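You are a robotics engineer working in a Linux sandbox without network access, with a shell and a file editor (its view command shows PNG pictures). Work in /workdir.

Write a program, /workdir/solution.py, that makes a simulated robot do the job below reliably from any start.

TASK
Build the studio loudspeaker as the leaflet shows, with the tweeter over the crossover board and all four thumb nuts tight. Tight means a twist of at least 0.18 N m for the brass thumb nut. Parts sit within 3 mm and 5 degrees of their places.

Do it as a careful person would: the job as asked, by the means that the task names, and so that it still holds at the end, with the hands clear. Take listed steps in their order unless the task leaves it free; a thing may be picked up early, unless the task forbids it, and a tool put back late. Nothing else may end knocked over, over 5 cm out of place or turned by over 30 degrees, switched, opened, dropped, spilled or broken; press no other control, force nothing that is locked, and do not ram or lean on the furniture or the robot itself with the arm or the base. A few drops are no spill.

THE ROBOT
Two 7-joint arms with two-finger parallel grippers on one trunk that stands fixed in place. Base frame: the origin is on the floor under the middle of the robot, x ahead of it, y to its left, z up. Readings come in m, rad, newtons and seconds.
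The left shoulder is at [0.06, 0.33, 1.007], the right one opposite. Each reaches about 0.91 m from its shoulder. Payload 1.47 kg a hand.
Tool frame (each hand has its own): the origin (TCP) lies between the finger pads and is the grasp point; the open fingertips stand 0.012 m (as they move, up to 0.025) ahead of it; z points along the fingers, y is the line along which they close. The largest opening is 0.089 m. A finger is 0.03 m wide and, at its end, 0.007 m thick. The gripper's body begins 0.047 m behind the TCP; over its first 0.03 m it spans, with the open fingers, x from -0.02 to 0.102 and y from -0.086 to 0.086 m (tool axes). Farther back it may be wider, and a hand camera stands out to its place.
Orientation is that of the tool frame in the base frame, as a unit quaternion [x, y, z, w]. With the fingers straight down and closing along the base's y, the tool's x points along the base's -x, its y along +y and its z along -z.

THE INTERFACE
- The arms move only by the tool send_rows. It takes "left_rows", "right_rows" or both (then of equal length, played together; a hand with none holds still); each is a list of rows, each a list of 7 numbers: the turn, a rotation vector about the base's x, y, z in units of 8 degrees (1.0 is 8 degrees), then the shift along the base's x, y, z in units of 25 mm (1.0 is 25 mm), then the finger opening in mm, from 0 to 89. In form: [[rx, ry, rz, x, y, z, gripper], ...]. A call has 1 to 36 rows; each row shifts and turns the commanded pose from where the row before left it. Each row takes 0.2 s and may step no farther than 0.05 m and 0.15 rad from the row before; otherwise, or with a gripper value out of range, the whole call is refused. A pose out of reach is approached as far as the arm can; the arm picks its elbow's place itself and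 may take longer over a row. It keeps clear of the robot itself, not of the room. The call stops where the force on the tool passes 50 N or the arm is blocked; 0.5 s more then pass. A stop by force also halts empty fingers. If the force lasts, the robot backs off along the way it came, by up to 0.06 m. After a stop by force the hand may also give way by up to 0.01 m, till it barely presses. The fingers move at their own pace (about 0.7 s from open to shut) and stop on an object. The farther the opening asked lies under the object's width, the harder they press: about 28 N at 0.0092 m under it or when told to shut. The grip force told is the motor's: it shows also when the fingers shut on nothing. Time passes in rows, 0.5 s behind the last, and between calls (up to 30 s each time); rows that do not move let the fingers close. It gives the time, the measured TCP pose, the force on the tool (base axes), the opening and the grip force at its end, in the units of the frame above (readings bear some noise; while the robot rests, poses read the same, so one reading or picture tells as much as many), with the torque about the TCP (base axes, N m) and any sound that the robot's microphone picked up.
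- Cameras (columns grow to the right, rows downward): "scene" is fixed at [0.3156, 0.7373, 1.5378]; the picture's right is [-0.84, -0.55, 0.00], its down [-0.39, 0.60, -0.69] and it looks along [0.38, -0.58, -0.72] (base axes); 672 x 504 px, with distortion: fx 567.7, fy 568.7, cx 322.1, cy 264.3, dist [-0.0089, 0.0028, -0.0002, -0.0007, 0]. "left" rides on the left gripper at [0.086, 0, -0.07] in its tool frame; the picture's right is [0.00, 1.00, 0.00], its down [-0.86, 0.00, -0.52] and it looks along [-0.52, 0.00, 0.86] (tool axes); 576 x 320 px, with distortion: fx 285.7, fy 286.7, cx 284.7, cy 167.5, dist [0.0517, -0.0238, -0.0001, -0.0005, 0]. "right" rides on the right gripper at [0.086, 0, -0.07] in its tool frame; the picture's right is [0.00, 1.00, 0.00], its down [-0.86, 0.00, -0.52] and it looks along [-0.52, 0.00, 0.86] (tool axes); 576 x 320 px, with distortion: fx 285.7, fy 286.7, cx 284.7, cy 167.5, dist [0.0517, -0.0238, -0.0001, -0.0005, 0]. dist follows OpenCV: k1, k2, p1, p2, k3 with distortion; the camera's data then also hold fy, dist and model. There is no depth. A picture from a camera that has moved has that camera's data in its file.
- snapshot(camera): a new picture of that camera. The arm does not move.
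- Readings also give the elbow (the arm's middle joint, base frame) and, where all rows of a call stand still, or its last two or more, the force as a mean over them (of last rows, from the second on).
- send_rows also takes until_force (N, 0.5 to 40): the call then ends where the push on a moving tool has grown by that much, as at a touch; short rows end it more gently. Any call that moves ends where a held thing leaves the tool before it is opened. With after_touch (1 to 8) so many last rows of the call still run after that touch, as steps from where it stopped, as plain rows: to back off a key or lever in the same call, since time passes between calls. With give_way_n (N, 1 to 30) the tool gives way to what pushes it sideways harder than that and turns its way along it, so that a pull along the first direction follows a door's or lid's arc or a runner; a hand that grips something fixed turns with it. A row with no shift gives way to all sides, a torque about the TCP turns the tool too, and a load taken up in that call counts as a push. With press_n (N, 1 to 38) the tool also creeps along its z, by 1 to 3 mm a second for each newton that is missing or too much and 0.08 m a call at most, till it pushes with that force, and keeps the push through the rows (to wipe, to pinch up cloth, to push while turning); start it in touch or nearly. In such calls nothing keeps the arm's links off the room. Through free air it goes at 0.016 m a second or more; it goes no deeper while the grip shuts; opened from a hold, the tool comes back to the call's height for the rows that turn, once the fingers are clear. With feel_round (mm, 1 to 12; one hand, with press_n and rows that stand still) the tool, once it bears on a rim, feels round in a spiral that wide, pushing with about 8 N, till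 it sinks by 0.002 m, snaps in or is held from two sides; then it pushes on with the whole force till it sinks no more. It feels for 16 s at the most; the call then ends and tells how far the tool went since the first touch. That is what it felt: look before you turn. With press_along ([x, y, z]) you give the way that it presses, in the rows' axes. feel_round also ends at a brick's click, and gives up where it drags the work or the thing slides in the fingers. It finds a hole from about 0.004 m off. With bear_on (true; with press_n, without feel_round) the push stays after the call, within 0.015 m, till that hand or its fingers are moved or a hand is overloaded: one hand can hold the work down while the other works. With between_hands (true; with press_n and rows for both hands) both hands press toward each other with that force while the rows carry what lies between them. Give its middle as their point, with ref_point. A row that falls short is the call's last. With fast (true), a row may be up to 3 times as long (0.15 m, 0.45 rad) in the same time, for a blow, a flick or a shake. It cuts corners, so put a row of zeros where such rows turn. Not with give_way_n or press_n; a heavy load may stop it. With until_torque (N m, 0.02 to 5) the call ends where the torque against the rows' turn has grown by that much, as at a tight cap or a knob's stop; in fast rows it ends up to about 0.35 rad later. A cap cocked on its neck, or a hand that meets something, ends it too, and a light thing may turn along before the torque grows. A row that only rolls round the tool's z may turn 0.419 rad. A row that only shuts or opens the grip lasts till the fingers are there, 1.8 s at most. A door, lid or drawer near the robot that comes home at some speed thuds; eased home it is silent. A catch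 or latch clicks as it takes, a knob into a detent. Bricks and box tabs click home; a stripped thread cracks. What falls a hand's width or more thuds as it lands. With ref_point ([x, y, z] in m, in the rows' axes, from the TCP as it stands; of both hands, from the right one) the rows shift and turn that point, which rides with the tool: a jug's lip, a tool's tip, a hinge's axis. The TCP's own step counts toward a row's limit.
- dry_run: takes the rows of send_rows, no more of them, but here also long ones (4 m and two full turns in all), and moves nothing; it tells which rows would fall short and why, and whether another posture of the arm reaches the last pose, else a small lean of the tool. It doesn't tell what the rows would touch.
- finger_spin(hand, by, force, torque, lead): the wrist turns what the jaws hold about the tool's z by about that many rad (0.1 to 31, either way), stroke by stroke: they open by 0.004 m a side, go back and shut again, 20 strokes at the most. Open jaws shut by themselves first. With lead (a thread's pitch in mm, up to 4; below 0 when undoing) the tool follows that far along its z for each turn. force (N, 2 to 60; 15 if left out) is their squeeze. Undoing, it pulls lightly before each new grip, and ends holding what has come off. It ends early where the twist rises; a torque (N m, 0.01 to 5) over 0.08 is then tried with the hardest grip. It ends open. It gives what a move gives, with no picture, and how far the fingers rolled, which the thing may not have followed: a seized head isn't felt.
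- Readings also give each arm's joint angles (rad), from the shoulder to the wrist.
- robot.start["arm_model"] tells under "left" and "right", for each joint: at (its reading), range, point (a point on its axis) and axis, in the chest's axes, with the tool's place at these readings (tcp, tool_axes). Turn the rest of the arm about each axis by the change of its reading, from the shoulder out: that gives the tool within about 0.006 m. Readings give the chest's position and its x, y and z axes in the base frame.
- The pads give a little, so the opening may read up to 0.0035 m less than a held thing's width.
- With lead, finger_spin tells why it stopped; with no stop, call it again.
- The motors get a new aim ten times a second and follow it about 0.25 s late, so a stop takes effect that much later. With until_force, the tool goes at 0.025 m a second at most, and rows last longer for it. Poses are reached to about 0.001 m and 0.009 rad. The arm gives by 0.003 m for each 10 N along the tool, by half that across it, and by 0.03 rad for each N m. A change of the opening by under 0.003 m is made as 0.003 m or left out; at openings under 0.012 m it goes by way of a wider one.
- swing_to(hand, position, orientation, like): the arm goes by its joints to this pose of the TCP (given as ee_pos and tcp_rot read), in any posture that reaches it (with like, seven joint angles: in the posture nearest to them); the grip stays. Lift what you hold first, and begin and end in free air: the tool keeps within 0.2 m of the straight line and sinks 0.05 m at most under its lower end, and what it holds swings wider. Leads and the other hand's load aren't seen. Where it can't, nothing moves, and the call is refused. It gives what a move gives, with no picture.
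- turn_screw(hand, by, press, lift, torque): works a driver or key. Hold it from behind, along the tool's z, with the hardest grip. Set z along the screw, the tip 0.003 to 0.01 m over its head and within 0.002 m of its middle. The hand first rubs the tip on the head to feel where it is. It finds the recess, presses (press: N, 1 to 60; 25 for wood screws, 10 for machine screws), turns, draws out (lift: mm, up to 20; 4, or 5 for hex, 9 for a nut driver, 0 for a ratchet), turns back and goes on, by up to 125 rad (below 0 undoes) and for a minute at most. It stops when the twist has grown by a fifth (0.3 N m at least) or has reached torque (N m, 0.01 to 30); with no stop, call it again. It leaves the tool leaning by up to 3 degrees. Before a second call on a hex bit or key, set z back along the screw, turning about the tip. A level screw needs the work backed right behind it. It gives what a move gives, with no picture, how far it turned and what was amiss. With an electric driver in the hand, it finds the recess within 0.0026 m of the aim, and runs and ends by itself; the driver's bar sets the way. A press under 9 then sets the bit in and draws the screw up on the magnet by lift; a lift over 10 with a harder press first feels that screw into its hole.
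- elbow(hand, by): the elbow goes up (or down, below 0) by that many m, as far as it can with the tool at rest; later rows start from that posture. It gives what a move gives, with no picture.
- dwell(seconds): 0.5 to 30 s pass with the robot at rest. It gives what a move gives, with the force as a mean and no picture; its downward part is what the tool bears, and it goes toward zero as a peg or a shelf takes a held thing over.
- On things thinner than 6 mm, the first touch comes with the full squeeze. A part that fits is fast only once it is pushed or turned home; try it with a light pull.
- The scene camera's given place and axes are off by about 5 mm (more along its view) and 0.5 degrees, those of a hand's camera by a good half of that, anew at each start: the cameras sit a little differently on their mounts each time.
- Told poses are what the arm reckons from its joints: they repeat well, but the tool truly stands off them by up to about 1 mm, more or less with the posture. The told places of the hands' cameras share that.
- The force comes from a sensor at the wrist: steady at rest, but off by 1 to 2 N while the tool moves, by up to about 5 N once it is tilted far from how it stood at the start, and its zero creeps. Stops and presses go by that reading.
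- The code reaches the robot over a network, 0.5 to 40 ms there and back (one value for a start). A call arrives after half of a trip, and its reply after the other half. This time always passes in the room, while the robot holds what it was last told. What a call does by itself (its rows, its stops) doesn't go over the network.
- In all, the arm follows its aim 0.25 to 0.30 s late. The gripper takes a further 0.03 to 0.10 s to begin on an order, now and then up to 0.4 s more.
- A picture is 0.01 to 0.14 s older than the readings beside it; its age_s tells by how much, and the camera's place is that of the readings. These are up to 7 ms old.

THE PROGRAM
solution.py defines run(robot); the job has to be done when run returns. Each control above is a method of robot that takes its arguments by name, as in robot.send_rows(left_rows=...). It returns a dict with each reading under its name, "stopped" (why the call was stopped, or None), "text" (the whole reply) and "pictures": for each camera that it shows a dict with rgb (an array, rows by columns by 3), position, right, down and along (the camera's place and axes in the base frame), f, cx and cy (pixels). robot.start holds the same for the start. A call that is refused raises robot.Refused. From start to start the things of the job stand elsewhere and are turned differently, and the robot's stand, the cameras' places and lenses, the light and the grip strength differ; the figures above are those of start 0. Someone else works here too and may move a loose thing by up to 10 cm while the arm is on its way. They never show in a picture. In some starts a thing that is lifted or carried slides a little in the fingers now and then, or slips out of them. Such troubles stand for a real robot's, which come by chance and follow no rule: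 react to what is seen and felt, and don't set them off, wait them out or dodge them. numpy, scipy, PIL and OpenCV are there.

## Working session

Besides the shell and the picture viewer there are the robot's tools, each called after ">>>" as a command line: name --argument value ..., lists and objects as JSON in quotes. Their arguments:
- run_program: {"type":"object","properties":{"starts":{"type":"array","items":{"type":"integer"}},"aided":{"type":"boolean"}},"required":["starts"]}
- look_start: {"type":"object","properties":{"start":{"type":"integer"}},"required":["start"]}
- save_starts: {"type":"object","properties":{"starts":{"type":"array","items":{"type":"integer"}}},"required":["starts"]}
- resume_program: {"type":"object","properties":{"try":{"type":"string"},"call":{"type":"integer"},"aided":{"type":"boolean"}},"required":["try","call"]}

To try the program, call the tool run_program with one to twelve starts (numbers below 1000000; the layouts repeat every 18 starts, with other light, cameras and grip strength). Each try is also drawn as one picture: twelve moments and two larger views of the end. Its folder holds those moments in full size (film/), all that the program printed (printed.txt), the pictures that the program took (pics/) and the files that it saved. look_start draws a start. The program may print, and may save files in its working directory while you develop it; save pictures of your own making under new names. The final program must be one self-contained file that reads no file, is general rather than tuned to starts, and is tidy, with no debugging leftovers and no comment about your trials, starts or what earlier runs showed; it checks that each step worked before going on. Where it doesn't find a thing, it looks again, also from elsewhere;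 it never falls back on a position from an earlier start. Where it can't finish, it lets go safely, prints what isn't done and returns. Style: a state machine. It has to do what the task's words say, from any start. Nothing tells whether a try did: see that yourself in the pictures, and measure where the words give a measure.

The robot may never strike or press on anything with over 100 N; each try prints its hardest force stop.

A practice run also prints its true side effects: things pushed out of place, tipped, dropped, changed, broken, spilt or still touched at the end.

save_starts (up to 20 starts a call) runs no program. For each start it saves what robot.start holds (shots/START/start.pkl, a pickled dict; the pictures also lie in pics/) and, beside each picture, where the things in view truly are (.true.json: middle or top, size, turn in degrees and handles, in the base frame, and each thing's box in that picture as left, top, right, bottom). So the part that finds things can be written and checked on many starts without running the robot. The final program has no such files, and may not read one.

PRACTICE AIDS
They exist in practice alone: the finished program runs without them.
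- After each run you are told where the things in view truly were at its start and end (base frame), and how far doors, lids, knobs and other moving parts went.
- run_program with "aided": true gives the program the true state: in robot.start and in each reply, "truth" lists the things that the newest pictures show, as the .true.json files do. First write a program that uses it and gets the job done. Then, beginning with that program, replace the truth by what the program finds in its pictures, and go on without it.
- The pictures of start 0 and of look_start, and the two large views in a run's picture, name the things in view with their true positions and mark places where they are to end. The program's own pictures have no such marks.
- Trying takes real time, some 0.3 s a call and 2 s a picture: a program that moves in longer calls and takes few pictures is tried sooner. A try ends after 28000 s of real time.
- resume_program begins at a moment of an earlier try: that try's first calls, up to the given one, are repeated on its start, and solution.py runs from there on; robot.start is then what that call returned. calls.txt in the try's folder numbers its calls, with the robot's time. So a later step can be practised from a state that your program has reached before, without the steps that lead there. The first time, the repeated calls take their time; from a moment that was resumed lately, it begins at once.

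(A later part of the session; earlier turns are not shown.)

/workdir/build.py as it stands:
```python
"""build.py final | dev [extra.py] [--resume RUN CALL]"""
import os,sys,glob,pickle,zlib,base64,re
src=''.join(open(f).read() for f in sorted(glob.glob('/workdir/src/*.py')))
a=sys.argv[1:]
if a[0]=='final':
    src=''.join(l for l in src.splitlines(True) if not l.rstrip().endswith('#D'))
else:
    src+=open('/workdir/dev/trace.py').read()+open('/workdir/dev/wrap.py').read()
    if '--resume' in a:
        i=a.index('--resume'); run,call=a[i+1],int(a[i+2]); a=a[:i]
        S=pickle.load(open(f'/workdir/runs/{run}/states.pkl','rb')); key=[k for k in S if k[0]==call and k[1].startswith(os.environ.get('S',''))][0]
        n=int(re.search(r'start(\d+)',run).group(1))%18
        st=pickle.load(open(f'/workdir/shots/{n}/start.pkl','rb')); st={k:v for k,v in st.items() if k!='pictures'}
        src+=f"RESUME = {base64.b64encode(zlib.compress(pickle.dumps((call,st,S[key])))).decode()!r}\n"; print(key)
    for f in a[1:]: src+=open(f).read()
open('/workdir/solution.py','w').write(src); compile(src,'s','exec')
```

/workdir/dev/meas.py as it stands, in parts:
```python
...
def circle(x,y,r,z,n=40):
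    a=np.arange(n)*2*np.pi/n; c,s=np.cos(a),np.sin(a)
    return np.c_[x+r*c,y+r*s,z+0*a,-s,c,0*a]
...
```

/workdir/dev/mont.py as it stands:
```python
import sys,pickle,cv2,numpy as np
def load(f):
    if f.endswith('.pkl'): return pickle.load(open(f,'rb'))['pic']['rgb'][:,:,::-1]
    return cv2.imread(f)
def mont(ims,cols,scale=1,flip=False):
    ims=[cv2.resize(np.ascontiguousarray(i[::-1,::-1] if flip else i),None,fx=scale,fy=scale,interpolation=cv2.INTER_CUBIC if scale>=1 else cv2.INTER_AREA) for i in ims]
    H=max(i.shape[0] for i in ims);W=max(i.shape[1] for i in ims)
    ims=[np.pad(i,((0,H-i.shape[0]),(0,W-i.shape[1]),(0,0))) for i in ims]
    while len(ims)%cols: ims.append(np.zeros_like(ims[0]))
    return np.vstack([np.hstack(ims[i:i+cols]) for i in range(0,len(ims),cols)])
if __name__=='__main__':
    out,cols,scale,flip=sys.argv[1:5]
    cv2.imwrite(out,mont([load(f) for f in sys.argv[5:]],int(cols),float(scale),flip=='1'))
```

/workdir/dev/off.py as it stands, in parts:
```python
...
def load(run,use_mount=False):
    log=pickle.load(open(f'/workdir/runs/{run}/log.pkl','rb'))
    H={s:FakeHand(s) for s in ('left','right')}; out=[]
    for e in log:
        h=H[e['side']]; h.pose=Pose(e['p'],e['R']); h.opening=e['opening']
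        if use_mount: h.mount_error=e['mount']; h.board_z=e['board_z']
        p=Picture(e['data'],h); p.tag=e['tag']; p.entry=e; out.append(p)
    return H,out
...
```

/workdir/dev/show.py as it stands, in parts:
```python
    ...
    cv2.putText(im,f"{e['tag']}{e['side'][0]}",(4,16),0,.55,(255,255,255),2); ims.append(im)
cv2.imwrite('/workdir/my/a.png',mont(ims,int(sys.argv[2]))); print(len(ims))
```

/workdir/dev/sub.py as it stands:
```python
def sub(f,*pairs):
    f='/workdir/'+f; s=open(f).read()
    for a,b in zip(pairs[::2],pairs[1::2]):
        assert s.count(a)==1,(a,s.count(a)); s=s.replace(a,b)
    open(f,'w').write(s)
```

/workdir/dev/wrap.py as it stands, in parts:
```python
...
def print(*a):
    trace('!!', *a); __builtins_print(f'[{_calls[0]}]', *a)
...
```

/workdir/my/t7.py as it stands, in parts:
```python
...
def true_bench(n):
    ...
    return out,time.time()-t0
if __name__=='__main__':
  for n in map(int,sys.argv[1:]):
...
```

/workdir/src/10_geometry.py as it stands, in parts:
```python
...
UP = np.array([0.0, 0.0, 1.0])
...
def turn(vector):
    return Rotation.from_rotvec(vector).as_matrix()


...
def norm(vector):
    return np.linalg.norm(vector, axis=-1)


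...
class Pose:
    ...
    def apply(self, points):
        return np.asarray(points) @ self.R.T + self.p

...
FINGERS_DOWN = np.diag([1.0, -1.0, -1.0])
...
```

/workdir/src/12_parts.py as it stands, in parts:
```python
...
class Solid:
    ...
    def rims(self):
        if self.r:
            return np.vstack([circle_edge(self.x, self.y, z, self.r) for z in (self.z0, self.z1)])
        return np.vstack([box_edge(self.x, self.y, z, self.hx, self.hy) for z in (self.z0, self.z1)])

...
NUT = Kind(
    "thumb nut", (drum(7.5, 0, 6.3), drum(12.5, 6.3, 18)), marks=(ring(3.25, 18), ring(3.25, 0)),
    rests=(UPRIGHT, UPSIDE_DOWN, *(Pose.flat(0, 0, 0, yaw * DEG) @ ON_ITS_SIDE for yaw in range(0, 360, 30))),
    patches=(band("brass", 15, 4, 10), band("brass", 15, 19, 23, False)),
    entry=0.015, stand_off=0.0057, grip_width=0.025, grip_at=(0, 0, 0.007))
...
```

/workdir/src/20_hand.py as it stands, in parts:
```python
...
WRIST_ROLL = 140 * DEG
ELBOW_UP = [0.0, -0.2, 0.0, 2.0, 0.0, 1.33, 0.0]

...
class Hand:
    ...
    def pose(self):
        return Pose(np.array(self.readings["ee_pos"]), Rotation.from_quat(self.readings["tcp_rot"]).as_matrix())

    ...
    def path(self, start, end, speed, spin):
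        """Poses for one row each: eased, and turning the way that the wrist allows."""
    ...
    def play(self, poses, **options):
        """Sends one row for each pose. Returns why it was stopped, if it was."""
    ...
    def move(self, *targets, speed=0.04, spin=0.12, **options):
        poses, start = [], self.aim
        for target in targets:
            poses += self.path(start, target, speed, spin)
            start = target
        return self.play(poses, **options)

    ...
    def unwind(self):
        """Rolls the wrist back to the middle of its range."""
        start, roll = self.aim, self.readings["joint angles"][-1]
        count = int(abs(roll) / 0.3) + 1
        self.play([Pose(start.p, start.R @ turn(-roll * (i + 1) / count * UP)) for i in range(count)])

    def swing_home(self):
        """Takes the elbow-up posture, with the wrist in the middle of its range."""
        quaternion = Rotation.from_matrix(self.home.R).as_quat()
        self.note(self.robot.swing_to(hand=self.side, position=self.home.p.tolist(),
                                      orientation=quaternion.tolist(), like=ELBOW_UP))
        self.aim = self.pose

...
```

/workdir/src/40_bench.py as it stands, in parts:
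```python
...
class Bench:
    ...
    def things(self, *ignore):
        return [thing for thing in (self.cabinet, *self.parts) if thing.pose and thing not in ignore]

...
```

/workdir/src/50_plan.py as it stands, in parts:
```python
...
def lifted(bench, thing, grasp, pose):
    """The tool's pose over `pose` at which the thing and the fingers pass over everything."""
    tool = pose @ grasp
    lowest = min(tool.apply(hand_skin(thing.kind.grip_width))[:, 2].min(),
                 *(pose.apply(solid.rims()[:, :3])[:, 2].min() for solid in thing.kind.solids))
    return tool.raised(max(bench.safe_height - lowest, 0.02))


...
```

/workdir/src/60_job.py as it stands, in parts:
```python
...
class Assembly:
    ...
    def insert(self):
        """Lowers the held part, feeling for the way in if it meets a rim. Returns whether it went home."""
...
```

```bash
cd /workdir; ls runs | tr '\n' ' '; echo; grep -n "missed" runs/016_start{1,3,4}/trace.txt | head -20; grep -n -A12 "spun" runs/016_start4/trace.txt | cut -c1-220 | head -40
```

```text
002_start0 003_start0 004_start0 005_start0 006_start17 006_start2 006_start6 006_start8 007_start6 007_start8 008_start0 008_start1 008_start10 008_start12 008_start15 008_start2 008_start6 008_start7 008_start8 009_start0 010_start0 011_start0 012_start0 013_start0 014_start0 015_start0 016_start0 016_start1 016_start3 016_start4 016_start5 016_start9 
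runs/016_start1/trace.txt:68:[105]   missed stopped in row 9 (left hand): the held thing left the tool; the commanded pose is now the measured one [0. 0. 0.] [0. 0. 0.]
runs/016_start1/trace.txt:255:[360]   missed None [-0.46  1.89  0.19] [ -1.21   0.29 148.4 ]
runs/016_start1/trace.txt:256:[361]   missed None [-0.46  1.89  0.09] [ -1.21   0.29 148.4 ]
runs/016_start1/trace.txt:262:[365]   missed None [ 271.2 -208.9 -111. ] [ -1.17   0.15 135.95]
runs/016_start1/trace.txt:272:[370]   missed None [ 271.8 -208.3 -101.5] [ -1.18   0.15 136.41]
runs/016_start3/trace.txt:175:[258]   missed None [-12.26  27.89   0.97] [0.16 0.07 4.35]
runs/016_start3/trace.txt:192:[278]   missed None [-11.32  27.39  -0.51] [-0.08 -0.08  4.7 ]
runs/016_start3/trace.txt:208:[298]   missed None [-11.81  26.88  -0.63] [-0.14 -0.08  4.57]
runs/016_start4/trace.txt:230:[327]   missed None [-0.08  1.78 -0.  ] [ -0.93   0.33 159.49]
runs/016_start4/trace.txt:231:[328]   missed None [-0.08  1.78 -0.  ] [ -0.93   0.33 159.49]
runs/016_start4/trace.txt:237:[332]   missed None [ 143.04 -123.78   -0.59] [ -0.92   0.28 154.03]
runs/016_start4/trace.txt:243:[337]   missed None [-70.89 -22.01 -80.2 ] [-38.59  14.24 134.34]
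runs/016_start4/trace.txt:252:[338]   missed None [ 311.2 -311.7 -102.7] [ -1.04   0.   139.5 ]
229:[324]   spun 18.85 7 [0.01, -0.02, 0.02] [-0.08  0.78 -1.97] 589
230-[327]   missed None [-0.08  1.78 -0.  ] [ -0.93   0.33 159.49]
231-[328]   missed None [-0.08  1.78 -0.  ] [ -0.93   0.33 159.49]
232-[328] !! run_down: the left arm did not get where it was sent (it fell short)
233-[328] == RECOVER
234-[331] == CHOOSE
235-[331] FIT thumb nut (0.549,0.220,t0) left h-15/0>h-30/0 room 7.3 to (0.580,0.094,t0)
236-[331] == TAKE
237-[332]   missed None [ 143.04 -123.78   -0.59] [ -0.92   0.28 154.03]
238-[332] !! take: the left arm did not get where it was sent (it fell short)
239-[332] == RECOVER
240-[336]   look again 0 0 [0. 0. 0.] 0   ERR [-1.3 -3.3  0. ] t0
241-[336] == CHOOSE
```

```bash
cd /workdir; ls runs/016_start4; sed -n '322,330p' runs/016_start4/calls.txt | cut -c1-600; sed -n '215,232p' runs/016_start4/trace.txt | cut -c1-700
```

```text
calls.txt
film
film.png
log.pkl
pics
printed.txt
solution.py
states.pkl
trace.txt
322 524.1 s send_rows
323 526.9 s send_rows
324 589.0 s finger_spin
325 590.4 s send_rows
326 591.5 s send_rows
327 592.5 s send_rows
328 593.2 s send_rows
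329 594.2 s send_rows
330 594.9 s send_rows
[300]   work 0.97 421 [-0.1   0.11 -0.2 ] 0.01   ERR [-0.8 -1.5 -1.9] t0
[300]   align [ 1.48 -0.38  1.4 ] [0.11 0.91 0.07]
[305]   load 0.59 46 [-0.02 -0.02 -0.02] [ 0.  0. -0.]
[305]   load 0.96 46 [-0.11 -0.02 -0.49] [ 0.01  0.37 -0.  ]
[305]   SLID   ERR [ 0.2 -2.  -2. ] t1
[305]   align [ 0.5064 -0.1556 -0.9007] [-0.18  0.16  0.07]
[314]   load 0.85 46 [0.02 0.01 0.02] [ 0.  0. -0.]
[314]   load 0.98 47 [-0.07  0.09  0.38] [ 0.02 -0.08  0.  ]   ERR [-0.4 -1.2 -2.1] t1
[314]   align [ 0.09 -0.04  0.12] [-0.07  0.14  0.19]
[315]   short by 0.4836 [0.1 0.4 0.1] [0.01 0.44]
[319] == RUN_DOWN
[321]   work 0.96 213 [0.6248 0.5991 0.4365] 0.08   ERR [-0.2 -0.9 -1.5] t0
[321]   nut 0.78 55 [0.08 0.15 5.88]   ERR [ 0.3 -1.4 -1.6] t0
[324]     ~ finger_spin None |  ; fingers rolled: 18.85 ; strokes: 7
[324]   spun 18.85 7 [0.01, -0.02, 0.02] [-0.08  0.78 -1.97] 589
[327]   missed None [-0.08  1.78 -0.  ] [ -0.93   0.33 159.49]
[328]   missed None [-0.08  1.78 -0.  ] [ -0.93   0.33 159.49]
[328] !! run_down: the left arm did not get where it was sent (it fell short)
```

```bash
cd /workdir; grep -n "==\|FIT\|RELAY\|SLIDE\|!!\|SLID" runs/016_start3/trace.txt | grep -v "== " | cut -c1-200; sed -n '165,176p' runs/016_start3/trace.txt | cut -c1-200; cat runs/016_start9/trace.txt | cut -c1-200 | tail -30
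```

```text
21:[32] RELAY damping block (0.535,-0.027,t0) right h-11/0>h0/0 room 10.4 to (0.561,-0.235,t0)
33:[53] RELAY thumb nut (0.618,-0.110,t0) left h-15/8>h-0/8 room 6.1 to (0.517,-0.160,t0)
45:[74] RELAY thumb nut (0.564,0.047,t0) right h60/0>h15/0 room 11.9 to (0.502,0.005,t0)
57:[94] SLIDE cabinet (0.717,0.020,t0) left h-90/0>h-90/0 room 7.0 to (0.634,0.004,t0)
66:[109] FIT damping block (0.563,-0.234,t0) right h0/8>h-0/8 room 11.8 to (0.639,0.051,t0)
86:[138] FIT crossover board (0.505,0.233,t0) left h-6/8>h-90/8 room 5.0 to (0.637,-0.046,t0)
106:[167] FIT baffle board (0.736,0.295,t0) left h14/8>h14/8 room 11.7 to (0.638,0.006,t0)
127:[197] FIT woofer (0.565,0.439,t0) left h15/0>h15/0 room 4.2 to (0.639,0.044,t0)
140:[212]   SLID   ERR [ 0.9 -1.  -0.3] t0
148:[221] FIT tweeter (0.577,-0.363,t0) right h-0/0>h30/0 room 7.0 to (0.662,-0.050,t0)
168:[246] FIT bass port tube (0.522,0.142,t0) left h-0/0>h-30/0 room 7.1 to (0.605,-0.050,t0)
176:[258] !! fit: the left arm did not get where it was sent (it fell short)
181:[260]   SLID   ERR [ 0.2 -0.4  0.3] t1
185:[267] FIT bass port tube (0.524,0.141,t0) left h0/0>h-30/0 room 7.1 to (0.605,-0.050,t0)
193:[278] !! fit: the left arm did not get where it was sent (it fell short)
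201:[287] FIT bass port tube (0.524,0.142,t0) left h0/0>h-30/0 room 7.1 to (0.605,-0.050,t0)
209:[298] !! fit: the left arm did not get where it was sent (it fell short)
218:[307] !! not done: the bass port tube is not in its place
219:[307] !! not done: the face plate is not in its place
220:[307] !! not done: the thumb nut is not in its place
221:[307] !! not done: the thumb nut is not in its place
222:[307] !! not done: the thumb nut is not in its place
223:[307] !! not done: the thumb nut is not in its place
224:[307] !! not done: the thumb nuts are not all tight
[246]   work 0.95 457 [ 0.19 -0.06  0.11] -0.05   ERR [-0.5  0.2  0.8] t0
[246]   check 1 150 [-0.09 -0.12 -0.27] [-0.5084  0.3485 -0.    ]   ERR [-0.4 -0.7  1. ] t0   ERR [-0.4 -0.7  1. ] t0
[246] == CHOOSE
[246] FIT bass port tube (0.522,0.142,t0) left h-0/0>h-30/0 room 7.1 to (0.605,-0.050,t0)
[246] == TAKE
[249]   look again 0.77 145 [ 0.6803 -0.551  -0.0644] 0   ERR [ 1.9 -0.4  0.7] t0
[252]   look again 0.76 304 [-0.07 -0.17  0.93] 0   ERR [ 1.8 -0.6  1.7] t0
[255]   grip 0.0338 27.8 [ 0.1 -0.1  0.7] [ 1.0562 -0.4111  0.2107]
[257]   lifted 0.0338 [-0.1  0.3  0.1] [-0.04, -0.02, 0.0]
[257] == FIT
[258]   missed None [-12.26  27.89   0.97] [0.16 0.07 4.35]
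[258] !! fit: the left arm did not get where it was sent (it fell short)
[32]   sighting cabinet [ 0.7166 -0.0289  0.752 ] 0 0.78 0.6
[32]   sighting cabinet [ 0.7153 -0.0584  0.752 ] 0 0.62 0.26
[32]   sighting cabinet [ 0.7154 -0.      0.752 ] 0 0.58 0.28
[32]   sighting damping block [ 0.5357 -0.2094  0.752 ] 0 0.89 0.78
[32]   sighting crossover board [0.5498 0.1875 0.752 ] 0 0.85 0.87
[32]   sighting woofer [0.5712 0.401  0.752 ] 0 0.77 0.94
[32]   sighting tweeter [ 0.52   -0.3677  0.752 ] 0 0.99 0.87
[32]   sighting bass port tube [ 0.5081 -0.0472  0.752 ] 0 0.93 0.63
[32]   sighting bass port tube [ 0.4605 -0.0779  0.74  ] 0 0.65 0.21
[32]   sighting bass port tube [0.453  0.0766 0.74  ] 0 0.61 0.3
[32]   sighting thumb nut [0.5054 0.0136 0.752 ] 0 1 0.79
[32]   sighting thumb nut [0.5991 0.0117 0.752 ] 0 1 0.69
[32]   sighting thumb nut [ 0.5923 -0.3005  0.752 ] 0 1 0.91
[32]   sighting thumb nut [0.5158 0.2835 0.752 ] 0 0.95 0.71
[32] == SEARCH
[32] == CHOOSE
[32] !! no way to go on was found
[32] == FINISH
[32] !! not done: the damping block is not in its place
[32] !! not done: the crossover board is not in its place
[32] !! not done: the baffle board is not in its place
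[32] !! not done: the woofer is not in its place
[32] !! not done: the tweeter is not in its place
[32] !! not done: the bass port tube is not in its place
[32] !! not done: the face plate is not in its place
[32] !! not done: the thumb nut is not in its place
[32] !! not done: the thumb nut is not in its place
[32] !! not done: the thumb nut is not in its place
[32] !! not done: the thumb nut is not in its place
[32] !! not done: the thumb nuts are not all tight
```

```bash
cd /workdir; python3 - <<'E'
import pickle
s=pickle.load(open('shots/3/start.pkl','rb'))
for side in('left','right'):
    m=s['arm_model'][side]
    for k,v in m.items(): print(side,k,v)
E
cat dev/sub.py
cat > my/e.py <<'E'
def EXPERIMENT(job):
    h=job.move.hand; m=job.move
    print(h.readings['joint angles'], h.readings['elbow'], h.pose.p)
    tgt=lifted(job.bench,m.thing,m.grasp,m.target); print(tgt.p)
    for q in h.path(h.aim,tgt,0.05,0.12):
        h.play([q]); print(h.pose.p, h.readings['joint angles'], h.readings['elbow'])
    r=job.robot.send_rows(left_rows=[[0,0,0,0,-.2,0,h.opening_aim*1000]]); print(r['text'][:600])
    r=job.robot.dry_run(left_rows=[[0,0,0,0,-1,0,h.opening_aim*1000]]); print(r['text'][:900])
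E
S=FIT python3 build.py dev my/e.py --resume 016_start3 257
```

```text
left at [0.68382, -0.30107, -0.26145, 2.11883, -0.07906, 1.31476, -2.68746]
left range [[-3.05433, 3.05433], [-2.02458, 2.05949], [-3.05433, 3.05433], [-0.05236, 3.15905], [-3.05433, 3.05433], [-1.65806, 3.10669], [-3.05433, 3.05433]]
left point [[0.06, 0.33, 0.0], [0.06, 0.33, 0.0], [-0.0074, 0.3849, 0.2798], [0.0388, 0.3648, 0.2949], [0.3569, 0.2166, 0.2829], [0.3569, 0.2166, 0.2829], [0.4252, 0.1832, 0.186]]
left axis [[0.0, 0.0, -1.0], [0.6317, 0.7752, 0.0], [0.2299, -0.1874, -0.955], [0.4188, 0.9048, -0.0767], [-0.8696, 0.424, 0.253], [0.4382, 0.8989, -0.0003], [-0.0001, 0.0004, 1.0]]
left slides [False, False, False, False, False, False, False]
left tcp [0.4252, 0.1832, 0.0362]
left tool_axes [[-1.0, -0.0006, -0.0001], [-0.0006, 1.0, -0.0004], [0.0001, -0.0004, -1.0]]
right at [1.42157, -0.53198, -0.83165, 2.09631, -0.38903, 1.43326, -2.42077]
right range [[-3.05433, 3.05433], [-2.02458, 2.05949], [-3.05433, 3.05433], [-0.05236, 3.15905], [-3.05433, 3.05433], [-1.65806, 3.10669], [-3.05433, 3.05433]]
right point [[0.06, -0.33, 0.0], [0.06, -0.33, 0.0], [0.0379, -0.477, 0.2525], [0.0808, -0.4526, 0.2705], [0.3626, -0.2444, 0.2947], [0.3626, -0.2444, 0.2947], [0.4198, -0.1943, 0.1977]]
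right axis [[0.0, 0.0, 1.0], [-0.9889, 0.1486, 0.0], [-0.0754, -0.5016, 0.8618], [-0.5715, 0.73, 0.3748], [0.7447, 0.6533, -0.1367], [-0.6596, 0.7516, -0.001], [0.0009, -0.0005, -1.0]]
right slides [False, False, False, False, False, False, False]
right tcp [0.4199, -0.1944, 0.0479]
right tool_axes [[-1.0, 0.0006, -0.0009], [0.0006, 1.0, -0.0005], [0.0009, -0.0005, -1.0]]
def sub(f,*pairs):
    f='/workdir/'+f; s=open(f).read()
    for a,b in zip(pairs[::2],pairs[1::2]):
        assert s.count(a)==1,(a,s.count(a)); s=s.replace(a,b)
    open(f,'w').write(s)
(257, 'FIT')
```

>>> resume_program --try "016_start3" --call 257

```text
start 3: the program ran to its end; ended at 467 s after 8 calls; force stops 0; side effects: spk port is still touched; picture: runs/017_start3/film.png
truly, at the start (base frame, m): crossover board middle [0.504, 0.233, 0.769], turned 174.0 degrees; damping block middle [0.535, -0.027, 0.767], turned 79.0 degrees; baffle board middle [0.735, 0.295, 0.774], turned -90.0 degrees; woofer middle [0.564, 0.439, 0.784], turned 75.0 degrees; tweeter middle [0.578, -0.363, 0.769], turned 87.0 degrees; bass port tube middle [0.521, 0.142, 0.78], turned -154.0 degrees; loudspeaker face plate middle [0.735, -0.255, 0.772], turned -90.0 degrees; brass thumb nut middle [0.604, 0.261, 0.761], turned 152.0 degrees; brass thumb nut middle [0.564, 0.047, 0.761], turned 37.0 degrees; brass thumb nut middle [0.618, -0.11, 0.761], turned 3.0 degrees; brass thumb nut middle [0.589, 0.155, 0.761], turned -115.0 degrees; loudspeaker kit board middle [0.655, 0.02, 0.754], turned -90.0 degrees; loudspeaker cabinet middle [0.717, 0.02, 0.814], turned -90.0 degrees
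truly, at the end (base frame, m): crossover board middle [0.638, -0.046, 0.781], turned 90.0 degrees; damping block middle [0.639, 0.049, 0.779], turned 90.0 degrees; baffle board middle [0.638, 0.006, 0.844], turned -90.0 degrees; woofer middle [0.638, 0.045, 0.842], turned 75.0 degrees; tweeter middle [0.661, -0.049, 0.847], turned 117.0 degrees; bass port tube middle [0.592, -0.02, 0.922], turned -179.0 degrees; loudspeaker face plate middle [0.735, -0.255, 0.772], turned -90.0 degrees; brass thumb nut middle [0.604, 0.261, 0.761], turned 152.0 degrees; brass thumb nut middle [0.503, 0.006, 0.761], turned -8.0 degrees; brass thumb nut middle [0.516, -0.159, 0.761], turned 18.0 degrees; brass thumb nut middle [0.589, 0.155, 0.761], turned -115.0 degrees; loudspeaker cabinet middle [0.638, 0.006, 0.814], turned -90.0 degrees; loudspeaker kit board middle [0.655, 0.02, 0.754], turned -90.0 degrees; loudspeaker leaflet middle [0.976, 0.05, 0.873], turned -93.0 degrees
[257] [2.419, -0.264, -1.934, 1.906, -0.269, 1.152, 0.581] [0.163, 0.355, 1.2851] [0.5246 0.141  0.9677]
[257] [ 0.6055 -0.0503  0.9672]
[258] [0.5322 0.1227 0.9678] [2.508, -0.342, -1.962, 1.845, -0.342, 1.182, 0.602] [0.183, 0.3598, 1.2759]
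[259] [0.5485 0.0834 0.9673] [2.691, -0.485, -2.018, 1.7, -0.463, 1.248, 0.621] [0.2219, 0.3561, 1.255]
[260] [0.5654 0.0452 0.9669] [2.862, -0.618, -2.065, 1.525, -0.552, 1.33, 0.588] [0.2549, 0.338, 1.231]
[261] [0.581  0.0067 0.9678] [3.032, -0.737, -2.108, 1.33, -0.627, 1.414, 0.529] [0.2799, 0.309, 1.2061]
[262] [ 0.5937 -0.0218  0.9676] [3.063, -1.091, -1.676, 1.115, -1.094, 1.691, 0.592] [0.326, 0.2992, 1.1379]
[263] [ 0.5944 -0.022   0.9674] [3.063, -1.126, -1.62, 1.108, -1.15, 1.721, 0.604] [0.329, 0.2992, 1.1309]
[264] t: 466.9
left_ee_pos: [0.5944, -0.0218, 0.9674]
left_tcp_rot: [0.975, -0.221, 0.001, 0.0]
left_ft_force: [-0.2, 0.2, 0.3]
left_wrist_torque: [-0.03, -0.02, 0.0]
left_opening: 0.0338
left_grip_force: 27.7
left_joint angles: [3.061, -1.126, -1.621, 1.108, -1.148, 1.721, 0.602]
left_elbow: [0.329, 0.2992, 1.1309]
left hand out of reach, approached as far as the arm can: row 1 (row 1: joint 1 at its end (1 is at the shoulder); short by 0.005 m and 0.0 rad)
right_ee_pos: [0.3798, -0.4101, 1.0396]
right_tcp_rot: [1.0, -0.002, 0.0, -0.002]
right_ft_force: [0.0, 0.0, 0.2]
right_wrist_torque: [0.0, 0.0
[265] left hand would fall short: row 1 (row 1: joint 1 at its end (1 is at the shoulder); short by 0.025 m and 0.0 rad; another posture of the arm reaches the last pose)
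calls 265 pics 0 cpu 0
```

```bash
cd /workdir; nproc; time (for n in $(seq 0 17); do echo $n; done | xargs -P 8 -I{} python3 my/t7.py {} | sort -n)
```

```text
2
0 y0=0.12 36s park dampi:r h93/0>h0/0 r11 to(0.59,-0.27,t0) | slide 0.616,-0.048 reach 10 | woofe:l h15/0>h15/0 r4
1 y0=0.12 78s park bass :r h49/8>h15/8 r12 to(0.60,-0.21,t0) | park thumb:l h-11/0>h-15/0 r12 to(0.50,0.26,t0) | park thumb:r h41/0>h30/0 r12 to(0.62,-0.09,t0) | park thumb:l h-32/0>h-45/0 r12 to(0.50,-0.16,t0) | slide 0.600,-0.040 reach 20 | woofe:l h26/0>h-120/0 r4
2 y0=-0.03 51s park cross:l h-147/0>h-0/0 r10 to(0.57,0.18,t0) | park thumb:r h42/0>h-0/0 r12 to(0.52,-0.36,t0) | slide 0.616,-0.016 reach 21 | woofe:l h14/0>h30/0 r4 | relay thumb:r h60/8>h-0/8 r3 to(0.60,-0.25,t0)
3 y0=0.02 70s park dampi:r h-11/0>h0/0 r10 to(0.56,-0.23,t0) | park thumb:r h67/0>h15/0 r12 to(0.50,0.01,t0) | park thumb:l h-12/8>h-0/8 r8 to(0.52,-0.16,t0) | slide 0.632,-0.016 reach 23 | woofe:l h15/0>h-150/0 r4 | relay thumb:l h-145/32>h-0/32 r4 to(0.59,0.22,t0)
4 y0=0.02 57s park dampi:r h99/0>h0/0 r11 to(0.59,-0.23,t0) | park bass :r h53/0>h0/0 r12 to(0.52,-0.35,t0) | slide 0.632,-0.016 reach 22 | woofe:l h6/0>h-165/0 r4 | relay thumb:r h82/32>h0/32 r10 to(0.60,-0.20,t0)
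5 y0=0.02 63s park thumb:r h25/8>h0/8 r6 to(0.52,-0.19,t0) | park thumb:r h68/0>h0/0 r12 to(0.59,-0.19,t0) | slide 0.648,-0.016 reach 8 | woofe:l h16/0>h60/0 r4 | relay thumb:l h-33/32>h30/32 r5 to(0.53,0.22,t0)
6 y0=0.02 36s slide 0.624,-0.048 reach 21 | woofe:l h14/0>h-165/0 r4 | relay thumb:l h-30/40>h-0/40 r4 to(0.60,0.22,t180) | relay thumb:r h30/58>h165/32 r10 to(0.53,0.22,t90) | relay thumb:l h-15/32>h45/58 r2 to(0.54,0.22,t0) | relay thumb:l h36/32>h0/32 r4 to(0.53,-0.23,t0)
7 y0=0.07 32s park thumb:r h134/0>h0/0 r11 to(0.57,-0.30,t0) | slide 0.624,-0.016 reach 11 | STUCK damping block
8 y0=0.07 54s park bass :l h-12/0>h0/0 r12 to(0.60,0.27,t0) | slide 0.640,-0.048 reach 9 | woofe:l h15/0>h15/0 r4 | relay thumb:l h-48/24>h-0/24 r3 to(0.52,-0.17,t0) | STUCK thumb nut
9 y0=-0.03 32s park thumb:r h3/0>h0/0 r10 to(0.52,0.12,t0) | slide 0.632,-0.016 reach 7 | woofe:l h1/0>h-165/0 r4
10 y0=-0.08 61s park thumb:r h-13/0>h0/0 r12 to(0.53,-0.47,t0) | park thumb:r h28/0>h45/0 r12 to(0.50,0.04,t0) | park thumb:r h45/0>h-0/0 r12 to(0.60,-0.50,t0) | slide 0.608,-0.048 reach 20 | woofe:l h-7/8>h-105/8 r4 | relay thumb:r h12/24>h-0/24 r8 to(0.54,0.12,t0)
11 y0=0.02 60s park bass :r h45/8>h0/8 r12 to(0.52,-0.32,t0) | park thumb:r h-9/0>h0/0 r12 to(0.62,-0.19,t0) | park thumb:r h55/0>h30/0 r12 to(0.50,0.01,t0) | slide 0.632,-0.016 reach 22 | woofe:l h11/0>h45/0 r4 | thumb:r h172/0>h135/0 r4
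12 y0=0.02 56s park bass :r h20/0>h-0/0 r12 to(0.60,-0.25,t0) | park thumb:l h-163/0>h0/0 r9 to(0.50,-0.01,t0) | park thumb:r h69/0>h0/0 r12 to(0.52,-0.40,t0) | slide 0.632,-0.016 reach 22 | woofe:l h11/0>h-165/0 r4
13 y0=0.12 45s park bass :r h32/0>h15/0 r12 to(0.52,-0.25,t0) | park thumb:r h44/8>h0/8 r5 to(0.60,-0.21,t0) | slide 0.608,-0.048 reach 17 | woofe:l h15/0>h15/0 r4 | relay thumb:l h7/16>h-0/16 r5 to(0.52,0.32,t0)
14 y0=-0.03 49s park thumb:r h20/0>h0/0 r12 to(0.52,-0.34,t0) | slide 0.616,-0.024 reach 18 | cross:r h60/8>h60/8 r3 | woofe:l h0/0>h0/0 r4 | relay thumb:r h8/32>h0/32 r6 to(0.52,0.17,t0) | relay thumb:l h-81/32>h15/32 r7 to(0.52,0.14,t0)
15 y0=0.02 45s park bass :r h56/0>h-0/0 r12 to(0.53,-0.37,t0) | park thumb:l h-79/0>h0/0 r12 to(0.50,-0.01,t0) | slide 0.640,-0.016 reach 15 | woofe:l h0/0>h0/0 r4 | relay thumb:l h-4/32>h30/32 r9 to(0.53,0.22,t0)
16 y0=0.02 37s park bass :l h-24/8>h-45/8 r9 to(0.53,-0.20,t0) | park thumb:r h-18/0>h-0/0 r12 to(0.60,-0.19,t0) | slide 0.632,-0.016 reach 22 | woofe:l h22/0>h-165/0 r4 | relay thumb:r h53/32>h-0/32 r6 to(0.60,-0.20,t0)
17 y0=0.07 13s NO PARK damping block
real	2m2.900s
user	3m58.016s
sys	0m1.088s
```

```bash
cd /workdir; python3 - <<'E'
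import sys; sys.path.insert(0,'dev')
from sub import sub
sub('src/20_hand.py','start.R @ turn(-roll * (i + 1) / count * UP)','start.R @ turn(self.sign * roll * (i + 1) / count * UP)',
 'ELBOW_UP = [0.0, -0.2, 0.0, 2.0, 0.0, 1.33, 0.0]','ELBOW_UP = [-2.0, 0.35, 2.2, 2.0, -0.1, 1.33, 0.0]')
E
cat > my/e.py <<'E'
def EXPERIMENT(job):
    for h in job.hands:
        print(h.side,h.readings['joint angles'])
        h.swing_home(); print(h.readings['joint angles'],h.readings['elbow'])
        for p in ((.58,.08,1.04),(.58,.43,1.04),(.5,.0,.95),(.6,-.05,.96),(.52,-.16,.95),(.7,.3,.93),(.5,.45,.93),(.48,.3,.93),(.65,.1,.93),(.38,.41,1.04),(.6,-.05,.96),(.38,.41,1.04),(.6,-.05,.96),(.38,.41,1.04)):
            h.move(Pose(np.array(p)*(1,h.sign,1),FINGERS_DOWN)); print(p,round(norm(h.pose.p-h.aim.p)*1e3),h.readings['joint angles'],h.readings['elbow'])
E
python3 build.py dev my/e.py
```

```text
(no output)
```

>>> run_program --starts '[0]' --aided true

```text
start 0: the program ran to its end; ended at 95 s after 30 calls; force stops 0; side effects: none; picture: runs/018_start0/film.png
truly, at the start (base frame, m): crossover board middle [0.584, 0.353, 0.769], turned 79.0 degrees; damping block middle [0.535, -0.014, 0.767], turned 3.0 degrees; baffle board middle [0.735, 0.395, 0.774], turned -90.0 degrees; woofer middle [0.565, 0.46, 0.784], turned -90.0 degrees; tweeter middle [0.522, -0.198, 0.769], turned 51.0 degrees; bass port tube middle [0.501, 0.1, 0.78], turned -31.0 degrees; loudspeaker face plate middle [0.735, -0.155, 0.772], turned -90.0 degrees; brass thumb nut middle [0.639, -0.154, 0.761], turned 0.0 degrees; brass thumb nut middle [0.598, -0.135, 0.761], turned -88.0 degrees; brass thumb nut middle [0.481, 0.194, 0.761], turned 178.0 degrees; brass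 thumb nut middle [0.546, -0.105, 0.761], turned 139.0 degrees; loudspeaker kit board middle [0.655, 0.12, 0.754], turned -90.0 degrees; loudspeaker cabinet middle [0.717, 0.12, 0.814], turned -90.0 degrees
truly, at the end (base frame, m): crossover board middle [0.584, 0.353, 0.769], turned 79.0 degrees; damping block middle [0.535, -0.014, 0.767], turned 3.0 degrees; baffle board middle [0.735, 0.395, 0.774], turned -90.0 degrees; woofer middle [0.565, 0.46, 0.784], turned -90.0 degrees; tweeter middle [0.522, -0.198, 0.769], turned 51.0 degrees; bass port tube middle [0.501, 0.1, 0.78], turned -31.0 degrees; loudspeaker face plate middle [0.735, -0.155, 0.772], turned -90.0 degrees; brass thumb nut middle [0.639, -0.154, 0.761], turned 0.0 degrees; brass thumb nut middle [0.598, -0.135, 0.761], turned -88.0 degrees; brass thumb nut middle [0.481, 0.194, 0.761], turned 178.0 degrees; brass thumb nut middle [0.546, -0.105, 0.761], turned 139.0 degrees
 0.93) 95 [-3.021, -1.075, 2.48, 0.569, 0.572, 1.599, -0.22] [0.339, 0.3291, 1.1101]
[8] (0.5, 0.45, 0.93) 95 [-2.613, -0.414, 2.096, 1.822, 0.396, 1.136, -0.656] [0.2061, 0.298, 1.265]
[9] (0.48, 0.3, 0.93) 95 [-2.117, -0.127, 1.983, 2.065, 0.136, 1.03, -0.204] [0.1311, 0.305, 1.2948]
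[10] (0.65, 0.1, 0.93) 95 [-2.499, -0.864, 2.363, 1.047, 0.571, 1.428, -0.021] [0.2801, 0.2121, 1.1691]
[11] (0.38, 0.41, 1.04) 95 [-2.351, 0.49, 2.182, 2.046, -0.4, 1.41, -0.044] [0.0118, 0.4389, 1.2801]
[12] (0.6, -0.05, 0.96) 95 [-2.346, -0.869, 2.443, 0.901, 0.515, 1.517, 0.265] [0.259, 0.1751, 1.165]
[13] (0.38, 0.41, 1.04) 95 [-2.334, 0.506, 2.171, 2.046, -0.414, 1.414, -0.031] [0.0111, 0.4438, 1.278]
[14] (0.6, -0.05, 0.96) 95 [-2.339, -0.885, 2.412, 0.885, 0.543, 1.529, 0.258] [0.2598, 0.1732, 1.162]
[15] (0.38, 0.41, 1.04) 95 [-2.311, 0.522, 2.161, 2.044, -0.429, 1.422, -0.017] [0.0111, 0.449, 1.2759]
[15] right [0.88, -0.164, -0.363, 1.95, -0.059, 1.346, -2.608]
[16] [-2.295, 0.808, 2.375, 2.276, -0.525, 1.518, 0.286] [-0.0361, -0.493, 1.2371]
[17] (0.58, 0.08, 1.04) 1 [-2.068, -0.482, 2.276, 1.356, 0.361, 1.47, 0.227] [0.1739, -0.2029, 1.2512]
[18] (0.58, 0.43, 1.04) 1 [-2.429, -0.319, 2.075, 1.606, 0.281, 1.388, -0.38] [0.1779, -0.2889, 1.2772]
[19] (0.5, 0.0, 0.95) 1 [-1.819, -0.384, 2.346, 1.721, 0.295, 1.168, 0.449] [0.1321, -0.1999, 1.265]
[20] (0.6, -0.05, 0.96) 0 [-2.185, -0.817, 2.482, 0.998, 0.466, 1.463, 0.415] [0.226, -0.151, 1.1771]
[21] (0.52, -0.16, 0.95) 1 [-2.03, -0.871, 2.519, 0.915, 0.464, 1.475, 0.634] [0.1991, -0.118, 1.1631]
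[22] (0.7, 0.3, 0.93) 1 [-2.628, -0.754, 2.398, 1.243, 0.494, 1.33, -0.202] [0.2771, -0.249, 1.194]
[23] (0.5, 0.45, 0.93) 2 [-2.293, 0.012, 2.03, 2.154, -0.016, 0.997, -0.251] [0.1079, -0.3461, 1.3]
[24] (0.48, 0.3, 0.93) 2 [-2.201, 0.18, 2.302, 2.279, -0.162, 0.995, 0.202] [0.0811, -0.3679, 1.302]
[25] (0.65, 0.1, 0.93) 2 [-2.342, -0.689, 2.498, 1.3, 0.407, 1.288, 0.157] [0.235, -0.1949, 1.2061]
[26] (0.38, 0.41, 1.04) 1 [-2.438, 0.721, 2.45, 2.283, -0.438, 1.466, 0.199] [-0.0431, -0.461, 1.254]
[27] (0.6, -0.05, 0.96) 1 [-2.257, -0.778, 2.635, 1.011, 0.349, 1.435, 0.463] [0.231, -0.162, 1.1829]
[28] (0.38, 0.41, 1.04) 1 [-2.388, 0.744, 2.424, 2.276, -0.464, 1.485, 0.232] [-0.04, -0.4709, 1.2499]
[29] (0.6, -0.05, 0.96) 1 [-2.225, -0.787, 2.574, 1.012, 0.394, 1.44, 0.442] [0.2278, -0.1578, 1.1819]
[30] (0.38, 0.41, 1.04) 1 [-2.367, 0.756, 2.41, 2.274, -0.478, 1.494, 0.243] [-0.0389, -0.4759, 1.247]
calls 30 pics 0 cpu 0
```

```bash
cd /workdir; head -8 runs/018_start0/printed.txt; head -5 runs/018_start0/trace.txt; head -3 runs/018_start0/calls.txt; python3 - <<'E'
import pickle
for r in ('016_start3','016_start1'):
  S=pickle.load(open(f'runs/{r}/states.pkl','rb'))
  for k,s in S.items():
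    if k[1] in('CHOOSE','FIT','SET_DOWN'): print(k,*[[round(q,1) for q in h['readings'][1]['joint angles']] for h in s['hands']])
E
```

```text
[0] left [1.438, -0.756, -0.805, 2.147, -0.518, 1.573, -2.353]
[1] [-2.288, 0.81, 2.374, 2.272, -0.529, 1.522, 0.295] [-0.0351, 0.4941, 1.2361]
[2] (0.58, 0.08, 1.04) 1 [-2.054, -0.483, 2.258, 1.36, 0.368, 1.468, 0.227] [0.173, 0.202, 1.251]
[3] (0.58, 0.43, 1.04) 1 [-2.433, -0.312, 2.082, 1.607, 0.278, 1.386, -0.386] [0.1768, 0.2901, 1.2781]
[4] (0.5, 0.0, 0.95) 1 [-1.815, -0.377, 2.344, 1.728, 0.293, 1.161, 0.443] [0.131, 0.201, 1.2659]
[5] (0.6, -0.05, 0.96) 1 [-2.173, -0.82, 2.461, 1.004, 0.482, 1.461, 0.401] [0.225, 0.1491, 1.1772]
[6] (0.52, -0.16, 0.95) 95 [-2.107, -0.824, 2.45, 1.011, 0.49, 1.454, 0.459] [0.212, 0.1389, 1.1769]
[7] (0.7, 0.3, 0.93) 95 [-3.021, -1.075, 2.48, 0.569, 0.572, 1.599, -0.22] [0.339, 0.3291, 1.1101]
[0] !! left [1.438, -0.756, -0.805, 2.147, -0.518, 1.573, -2.353]
[1] !! [-2.288, 0.81, 2.374, 2.272, -0.529, 1.522, 0.295] [-0.0351, 0.4941, 1.2361]
[2] !! (0.58, 0.08, 1.04) 1 [-2.054, -0.483, 2.258, 1.36, 0.368, 1.468, 0.227] [0.173, 0.202, 1.251]
[3] !! (0.58, 0.43, 1.04) 1 [-2.433, -0.312, 2.082, 1.607, 0.278, 1.386, -0.386] [0.1768, 0.2901, 1.2781]
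[4] !! (0.5, 0.0, 0.95) 1 [-1.815, -0.377, 2.344, 1.728, 0.293, 1.161, 0.443] [0.131, 0.201, 1.2659]
1 4.9 s swing_to
2 8.4 s send_rows
3 11.7 s send_rows
(32, 'CHOOSE') [0.3, -0.6, -0.4, 2.3, -0.2, 1.4, -0.0] [0.3, -0.6, -0.4, 2.3, -0.2, 1.4, -0.0]
(44, 'SET_DOWN') [0.3, -0.6, -0.4, 2.3, -0.2, 1.4, -0.0] [0.6, 0.3, -0.1, 1.7, 0.0, 1.1, 0.7]
(53, 'CHOOSE') [0.3, -0.6, -0.4, 2.3, -0.2, 1.4, -0.0] [0.3, 0.2, -0.2, 2.0, 0.0, 1.0, 0.2]
(65, 'SET_DOWN') [0.7, 0.8, -0.0, 1.0, -0.0, 1.2, 0.4] [0.1, -0.5, -0.3, 2.3, -0.2, 1.4, -0.1]
(74, 'CHOOSE') [0.9, 0.7, -0.1, 1.3, -0.1, 1.1, 0.9] [0.1, -0.5, -0.3, 2.3, -0.2, 1.4, -0.1]
(85, 'SET_DOWN') [0.4, -0.6, -0.5, 2.3, -0.3, 1.4, 0.0] [0.6, 0.6, 0.1, 1.3, -0.1, 1.2, -0.4]
(94, 'CHOOSE') [0.4, -0.6, -0.5, 2.3, -0.3, 1.4, 0.0] [0.6, 0.3, 0.0, 1.8, 0.0, 1.1, 0.4]
(109, 'CHOOSE') [0.9, 0.5, -0.4, 1.5, 0.2, 1.1, -1.1] [0.3, -0.6, -0.4, 2.3, -0.2, 1.4, -0.0]
(121, 'FIT') [0.5, -0.6, -0.6, 2.3, -0.3, 1.4, 0.1] [0.4, 0.1, -0.2, 2.1, -0.0, 0.8, 0.2]
(138, 'CHOOSE') [0.5, -0.6, -0.6, 2.3, -0.3, 1.4, 0.1] [0.9, 0.3, -0.3, 1.9, -0.5, 0.5, 1.0]
(149, 'FIT') [0.7, -0.1, -0.5, 2.3, -0.1, 0.8, 0.2] [0.6, -0.7, -0.6, 2.3, -0.4, 1.4, 0.1]
(167, 'CHOOSE') [1.4, 0.4, -0.8, 2.0, -0.1, 0.4, 0.7] [0.6, -0.7, -0.6, 2.3, -0.4, 1.4, 0.1]
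(179, 'FIT') [0.5, 0.8, -0.6, 1.2, 0.4, 1.1, 0.1] [0.6, -0.7, -0.6, 2.3, -0.4, 1.4, 0.1]
(197, 'CHOOSE') [1.3, 0.4, -0.8, 2.0, -0.1, 0.4, 0.7] [0.6, -0.7, -0.6, 2.3, -0.4, 1.4, 0.1]
(207, 'FIT') [0.7, 0.3, -1.0, 1.8, 0.3, 1.2, -0.2] [0.6, -0.7, -0.6, 2.3, -0.4, 1.4, 0.1]
(221, 'CHOOSE') [1.5, 0.5, -1.0, 2.0, 0.2, 0.5, 0.5] [0.6, -0.7, -0.6, 2.3, -0.4, 1.4, 0.1]
(233, 'FIT') [2.3, 0.6, -2.7, 2.3, 0.3, 1.4, -0.5] [0.7, 0.2, -0.8, 1.9, 0.2, 1.1, -0.2]
(246, 'CHOOSE') [2.3, 0.6, -2.7, 2.3, 0.3, 1.4, -0.5] [1.4, 0.5, -0.9, 1.9, 0.0, 0.5, 0.7]
(257, 'FIT') [2.4, -0.3, -1.9, 1.9, -0.3, 1.2, 0.6] [1.0, -0.9, -0.8, 2.3, -0.6, 1.6, 0.4]
(258, 'SET_DOWN') [3.1, -1.1, -1.6, 1.1, -1.2, 1.7, 0.6] [1.0, -0.9, -0.8, 2.3, -0.6, 1.6, 0.4]
(267, 'CHOOSE') [2.3, -1.1, -1.4, 1.9, -1.1, 1.5, 1.1] [1.0, -0.9, -0.8, 2.3, -0.6, 1.6, 0.4]
(277, 'FIT') [2.3, -1.1, -1.4, 1.8, -1.0, 1.6, 1.1] [1.0, -0.9, -0.8, 2.3, -0.6, 1.6, 0.4]
(278, 'SET_DOWN') [3.1, -1.1, -1.6, 1.1, -1.1, 1.7, 0.6] [1.0, -0.9, -0.8, 2.3, -0.6, 1.6, 0.4]
(287, 'CHOOSE') [2.3, -1.1, -1.4, 1.9, -1.1, 1.6, 1.1] [1.0, -0.9, -0.8, 2.3, -0.6, 1.6, 0.4]
(297, 'FIT') [2.3, -1.1, -1.4, 1.8, -1.0, 1.6, 1.1] [1.0, -0.9, -0.8, 2.3, -0.6, 1.6, 0.4]
(298, 'SET_DOWN') [3.1, -1.1, -1.6, 1.1, -1.1, 1.7, 0.6] [1.0, -0.9, -0.8, 2.3, -0.6, 1.6, 0.4]
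(307, 'CHOOSE') [2.3, -1.1, -1.4, 1.9, -1.1, 1.5, 1.1] [1.0, -0.9, -0.8, 2.3, -0.6, 1.6, 0.4]
(32, 'CHOOSE') [0.3, -0.6, -0.4, 2.3, -0.2, 1.4, -0.0] [0.3, -0.6, -0.4, 2.3, -0.2, 1.4, -0.0]
(42, 'SET_DOWN') [0.3, -0.6, -0.4, 2.3, -0.2, 1.4, -0.0] [0.8, 0.6, -0.0, 1.2, 0.0, 1.2, -0.1]
(51, 'CHOOSE') [0.3, -0.6, -0.4, 2.3, -0.2, 1.4, -0.0] [0.5, 0.2, -0.3, 1.9, 0.1, 0.8, -0.1]
(62, 'SET_DOWN') [0.6, 0.4, -0.0, 1.7, 0.0, 0.9, 0.1] [0.3, -0.6, -0.4, 2.3, -0.2, 1.4, -0.0]
(71, 'CHOOSE') [0.6, 0.7, -0.0, 1.2, 0.0, 1.1, 0.1] [0.3, -0.6, -0.4, 2.3, -0.2, 1.4, -0.0]
(83, 'SET_DOWN') [0.5, 0.3, -0.0, 1.8, 0.0, 1.1, -0.0] [0.3, -0.6, -0.4, 2.3, -0.2, 1.4, -0.0]
(92, 'CHOOSE') [0.8, 0.8, 0.1, 1.0, -0.1, 1.3, 0.1] [0.3, -0.6, -0.4, 2.3, -0.2, 1.4, -0.0]
(102, 'SET_DOWN') [0.4, 0.1, -0.1, 2.0, 0.0, 1.0, 0.0] [0.3, -0.6, -0.4, 2.3, -0.2, 1.4, -0.0]
(108, 'CHOOSE') [0.1, 0.4, -0.3, 1.7, 0.1, 1.1, -0.2] [0.3, -0.6, -0.4, 2.3, -0.2, 1.4, -0.0]
(119, 'CHOOSE') [0.2, -0.6, -0.4, 2.3, -0.2, 1.4, -0.1] [0.5, 0.2, 0.2, 1.9, -0.5, 0.7, 1.0]
(134, 'CHOOSE') [0.6, 0.2, -0.2, 1.9, 0.1, 1.0, -1.2] [0.3, -0.6, -0.4, 2.3, -0.2, 1.4, -0.0]
(144, 'FIT') [0.8, 0.7, -0.2, 1.1, 0.1, 1.3, -0.3] [0.3, -0.6, -0.4, 2.3, -0.2, 1.4, -0.0]
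(159, 'CHOOSE') [1.0, 0.0, -0.5, 2.3, -0.6, 0.4, 1.0] [0.3, -0.6, -0.4, 2.3, -0.2, 1.4, -0.0]
(169, 'FIT') [0.7, 0.2, -0.7, 2.0, 0.1, 1.1, -1.1] [0.3, -0.6, -0.4, 2.3, -0.2, 1.4, -0.0]
(190, 'CHOOSE') [1.5, 0.1, -1.0, 2.3, -0.5, 0.4, 0.9] [0.3, -0.6, -0.4, 2.3, -0.2, 1.4, -0.0]
(202, 'FIT') [0.3, 0.8, -0.7, 1.2, 0.5, 1.2, -0.0] [0.3, -0.6, -0.4, 2.3, -0.2, 1.4, -0.0]
(216, 'CHOOSE') [1.5, 0.1, -1.0, 2.3, -0.5, 0.4, 0.9] [0.3, -0.6, -0.4, 2.3, -0.2, 1.4, -0.0]
(226, 'FIT') [1.9, -0.6, -2.0, 1.6, -0.6, 1.3, 0.5] [0.3, -0.6, -0.4, 2.3, -0.2, 1.4, -0.0]
(241, 'CHOOSE') [2.2, -0.2, -1.7, 2.2, -1.0, 0.5, 1.2] [0.3, -0.6, -0.4, 2.3, -0.2, 1.4, -0.0]
(252, 'FIT') [1.1, -1.0, -0.9, 2.2, -0.7, 1.7, 0.5] [0.4, 0.0, -0.2, 2.1, 0.0, 1.0, -0.1]
(266, 'CHOOSE') [1.1, -1.0, -0.9, 2.2, -0.7, 1.7, 0.5] [1.1, 0.4, -0.4, 1.7, -0.4, 0.6, 1.1]
(277, 'FIT') [1.1, -1.0, -0.9, 2.2, -0.7, 1.7, 0.5] [0.5, 0.3, -0.4, 1.6, 0.1, 1.2, -0.1]
(301, 'CHOOSE') [1.1, -1.0, -0.9, 2.2, -0.7, 1.7, 0.5] [1.2, 0.5, -0.5, 1.8, -0.3, 0.6, 1.1]
(313, 'FIT') [1.1, -1.0, -0.9, 2.2, -0.7, 1.7, 0.5] [0.3, 0.8, -0.2, 1.1, 0.2, 1.1, -0.1]
(326, 'CHOOSE') [1.1, -1.0, -0.9, 2.2, -0.7, 1.7, 0.5] [1.2, 0.5, -0.5, 1.8, -0.3, 0.6, 1.1]
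(337, 'FIT') [2.1, -0.9, -1.8, 1.6, -0.9, 1.4, 0.4] [0.8, -0.8, -0.8, 2.3, -0.5, 1.5, 0.3]
(364, 'CHOOSE') [2.6, -1.5, -1.2, 1.4, -1.6, 1.9, -3.1] [0.8, -0.8, -0.8, 2.3, -0.5, 1.5, 0.3]
(369, 'CHOOSE') [2.6, -1.5, -1.2, 1.4, -1.6, 1.9, -3.1] [0.8, -0.8, -0.8, 2.3, -0.5, 1.5, 0.3]
```

```bash
cd /workdir; cat >> dev/off.py <<'E'
def topview(b,k=700):
    im=np.full((int(.62*k),int(1.2*k),3),255,np.uint8); y0=b.board.pose.p[1]
    uv=lambda p:np.stack([(y0+.6-p[...,1])*k,(1.0-p[...,0])*k],-1).astype(np.int32)
    for th in [b.board,*b.things()]:
        for s in th.kind.solids:
            for q in uv(th.pose.apply(s.rims()[:,:3])): cv2.circle(im,tuple(q),0,(0,140,0) if th is b.board else (0,0,200) if th.kind is NUT else (90,40,0),-1)
        if th is not b.board: cv2.putText(im,th.kind.name[:3],tuple(uv(th.pose.p)),0,.4,(0,0,0))
    for y in(.33,-.33): cv2.circle(im,tuple(uv(np.array([.06,y]))),int(.714*k),(200,120,200),1)
    return im
E
cat > my/t13.py <<'E'
exec(open('/workdir/my/t7.py').read().split("if __name__")[0])
ims=[]
for n in map(int,sys.argv[1:]):
    im=topview(true_bench(n),560); cv2.putText(im,str(n),(5,20),0,.7,(0,0,0),2); ims.append(im)
cv2.imwrite('/workdir/my/a.png',np.vstack([np.hstack(ims[i:i+2]) for i in range(0,len(ims),2)]))
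E
python3 my/t13.py 7 17 8 9 6 14
```

```text
(no output)
```

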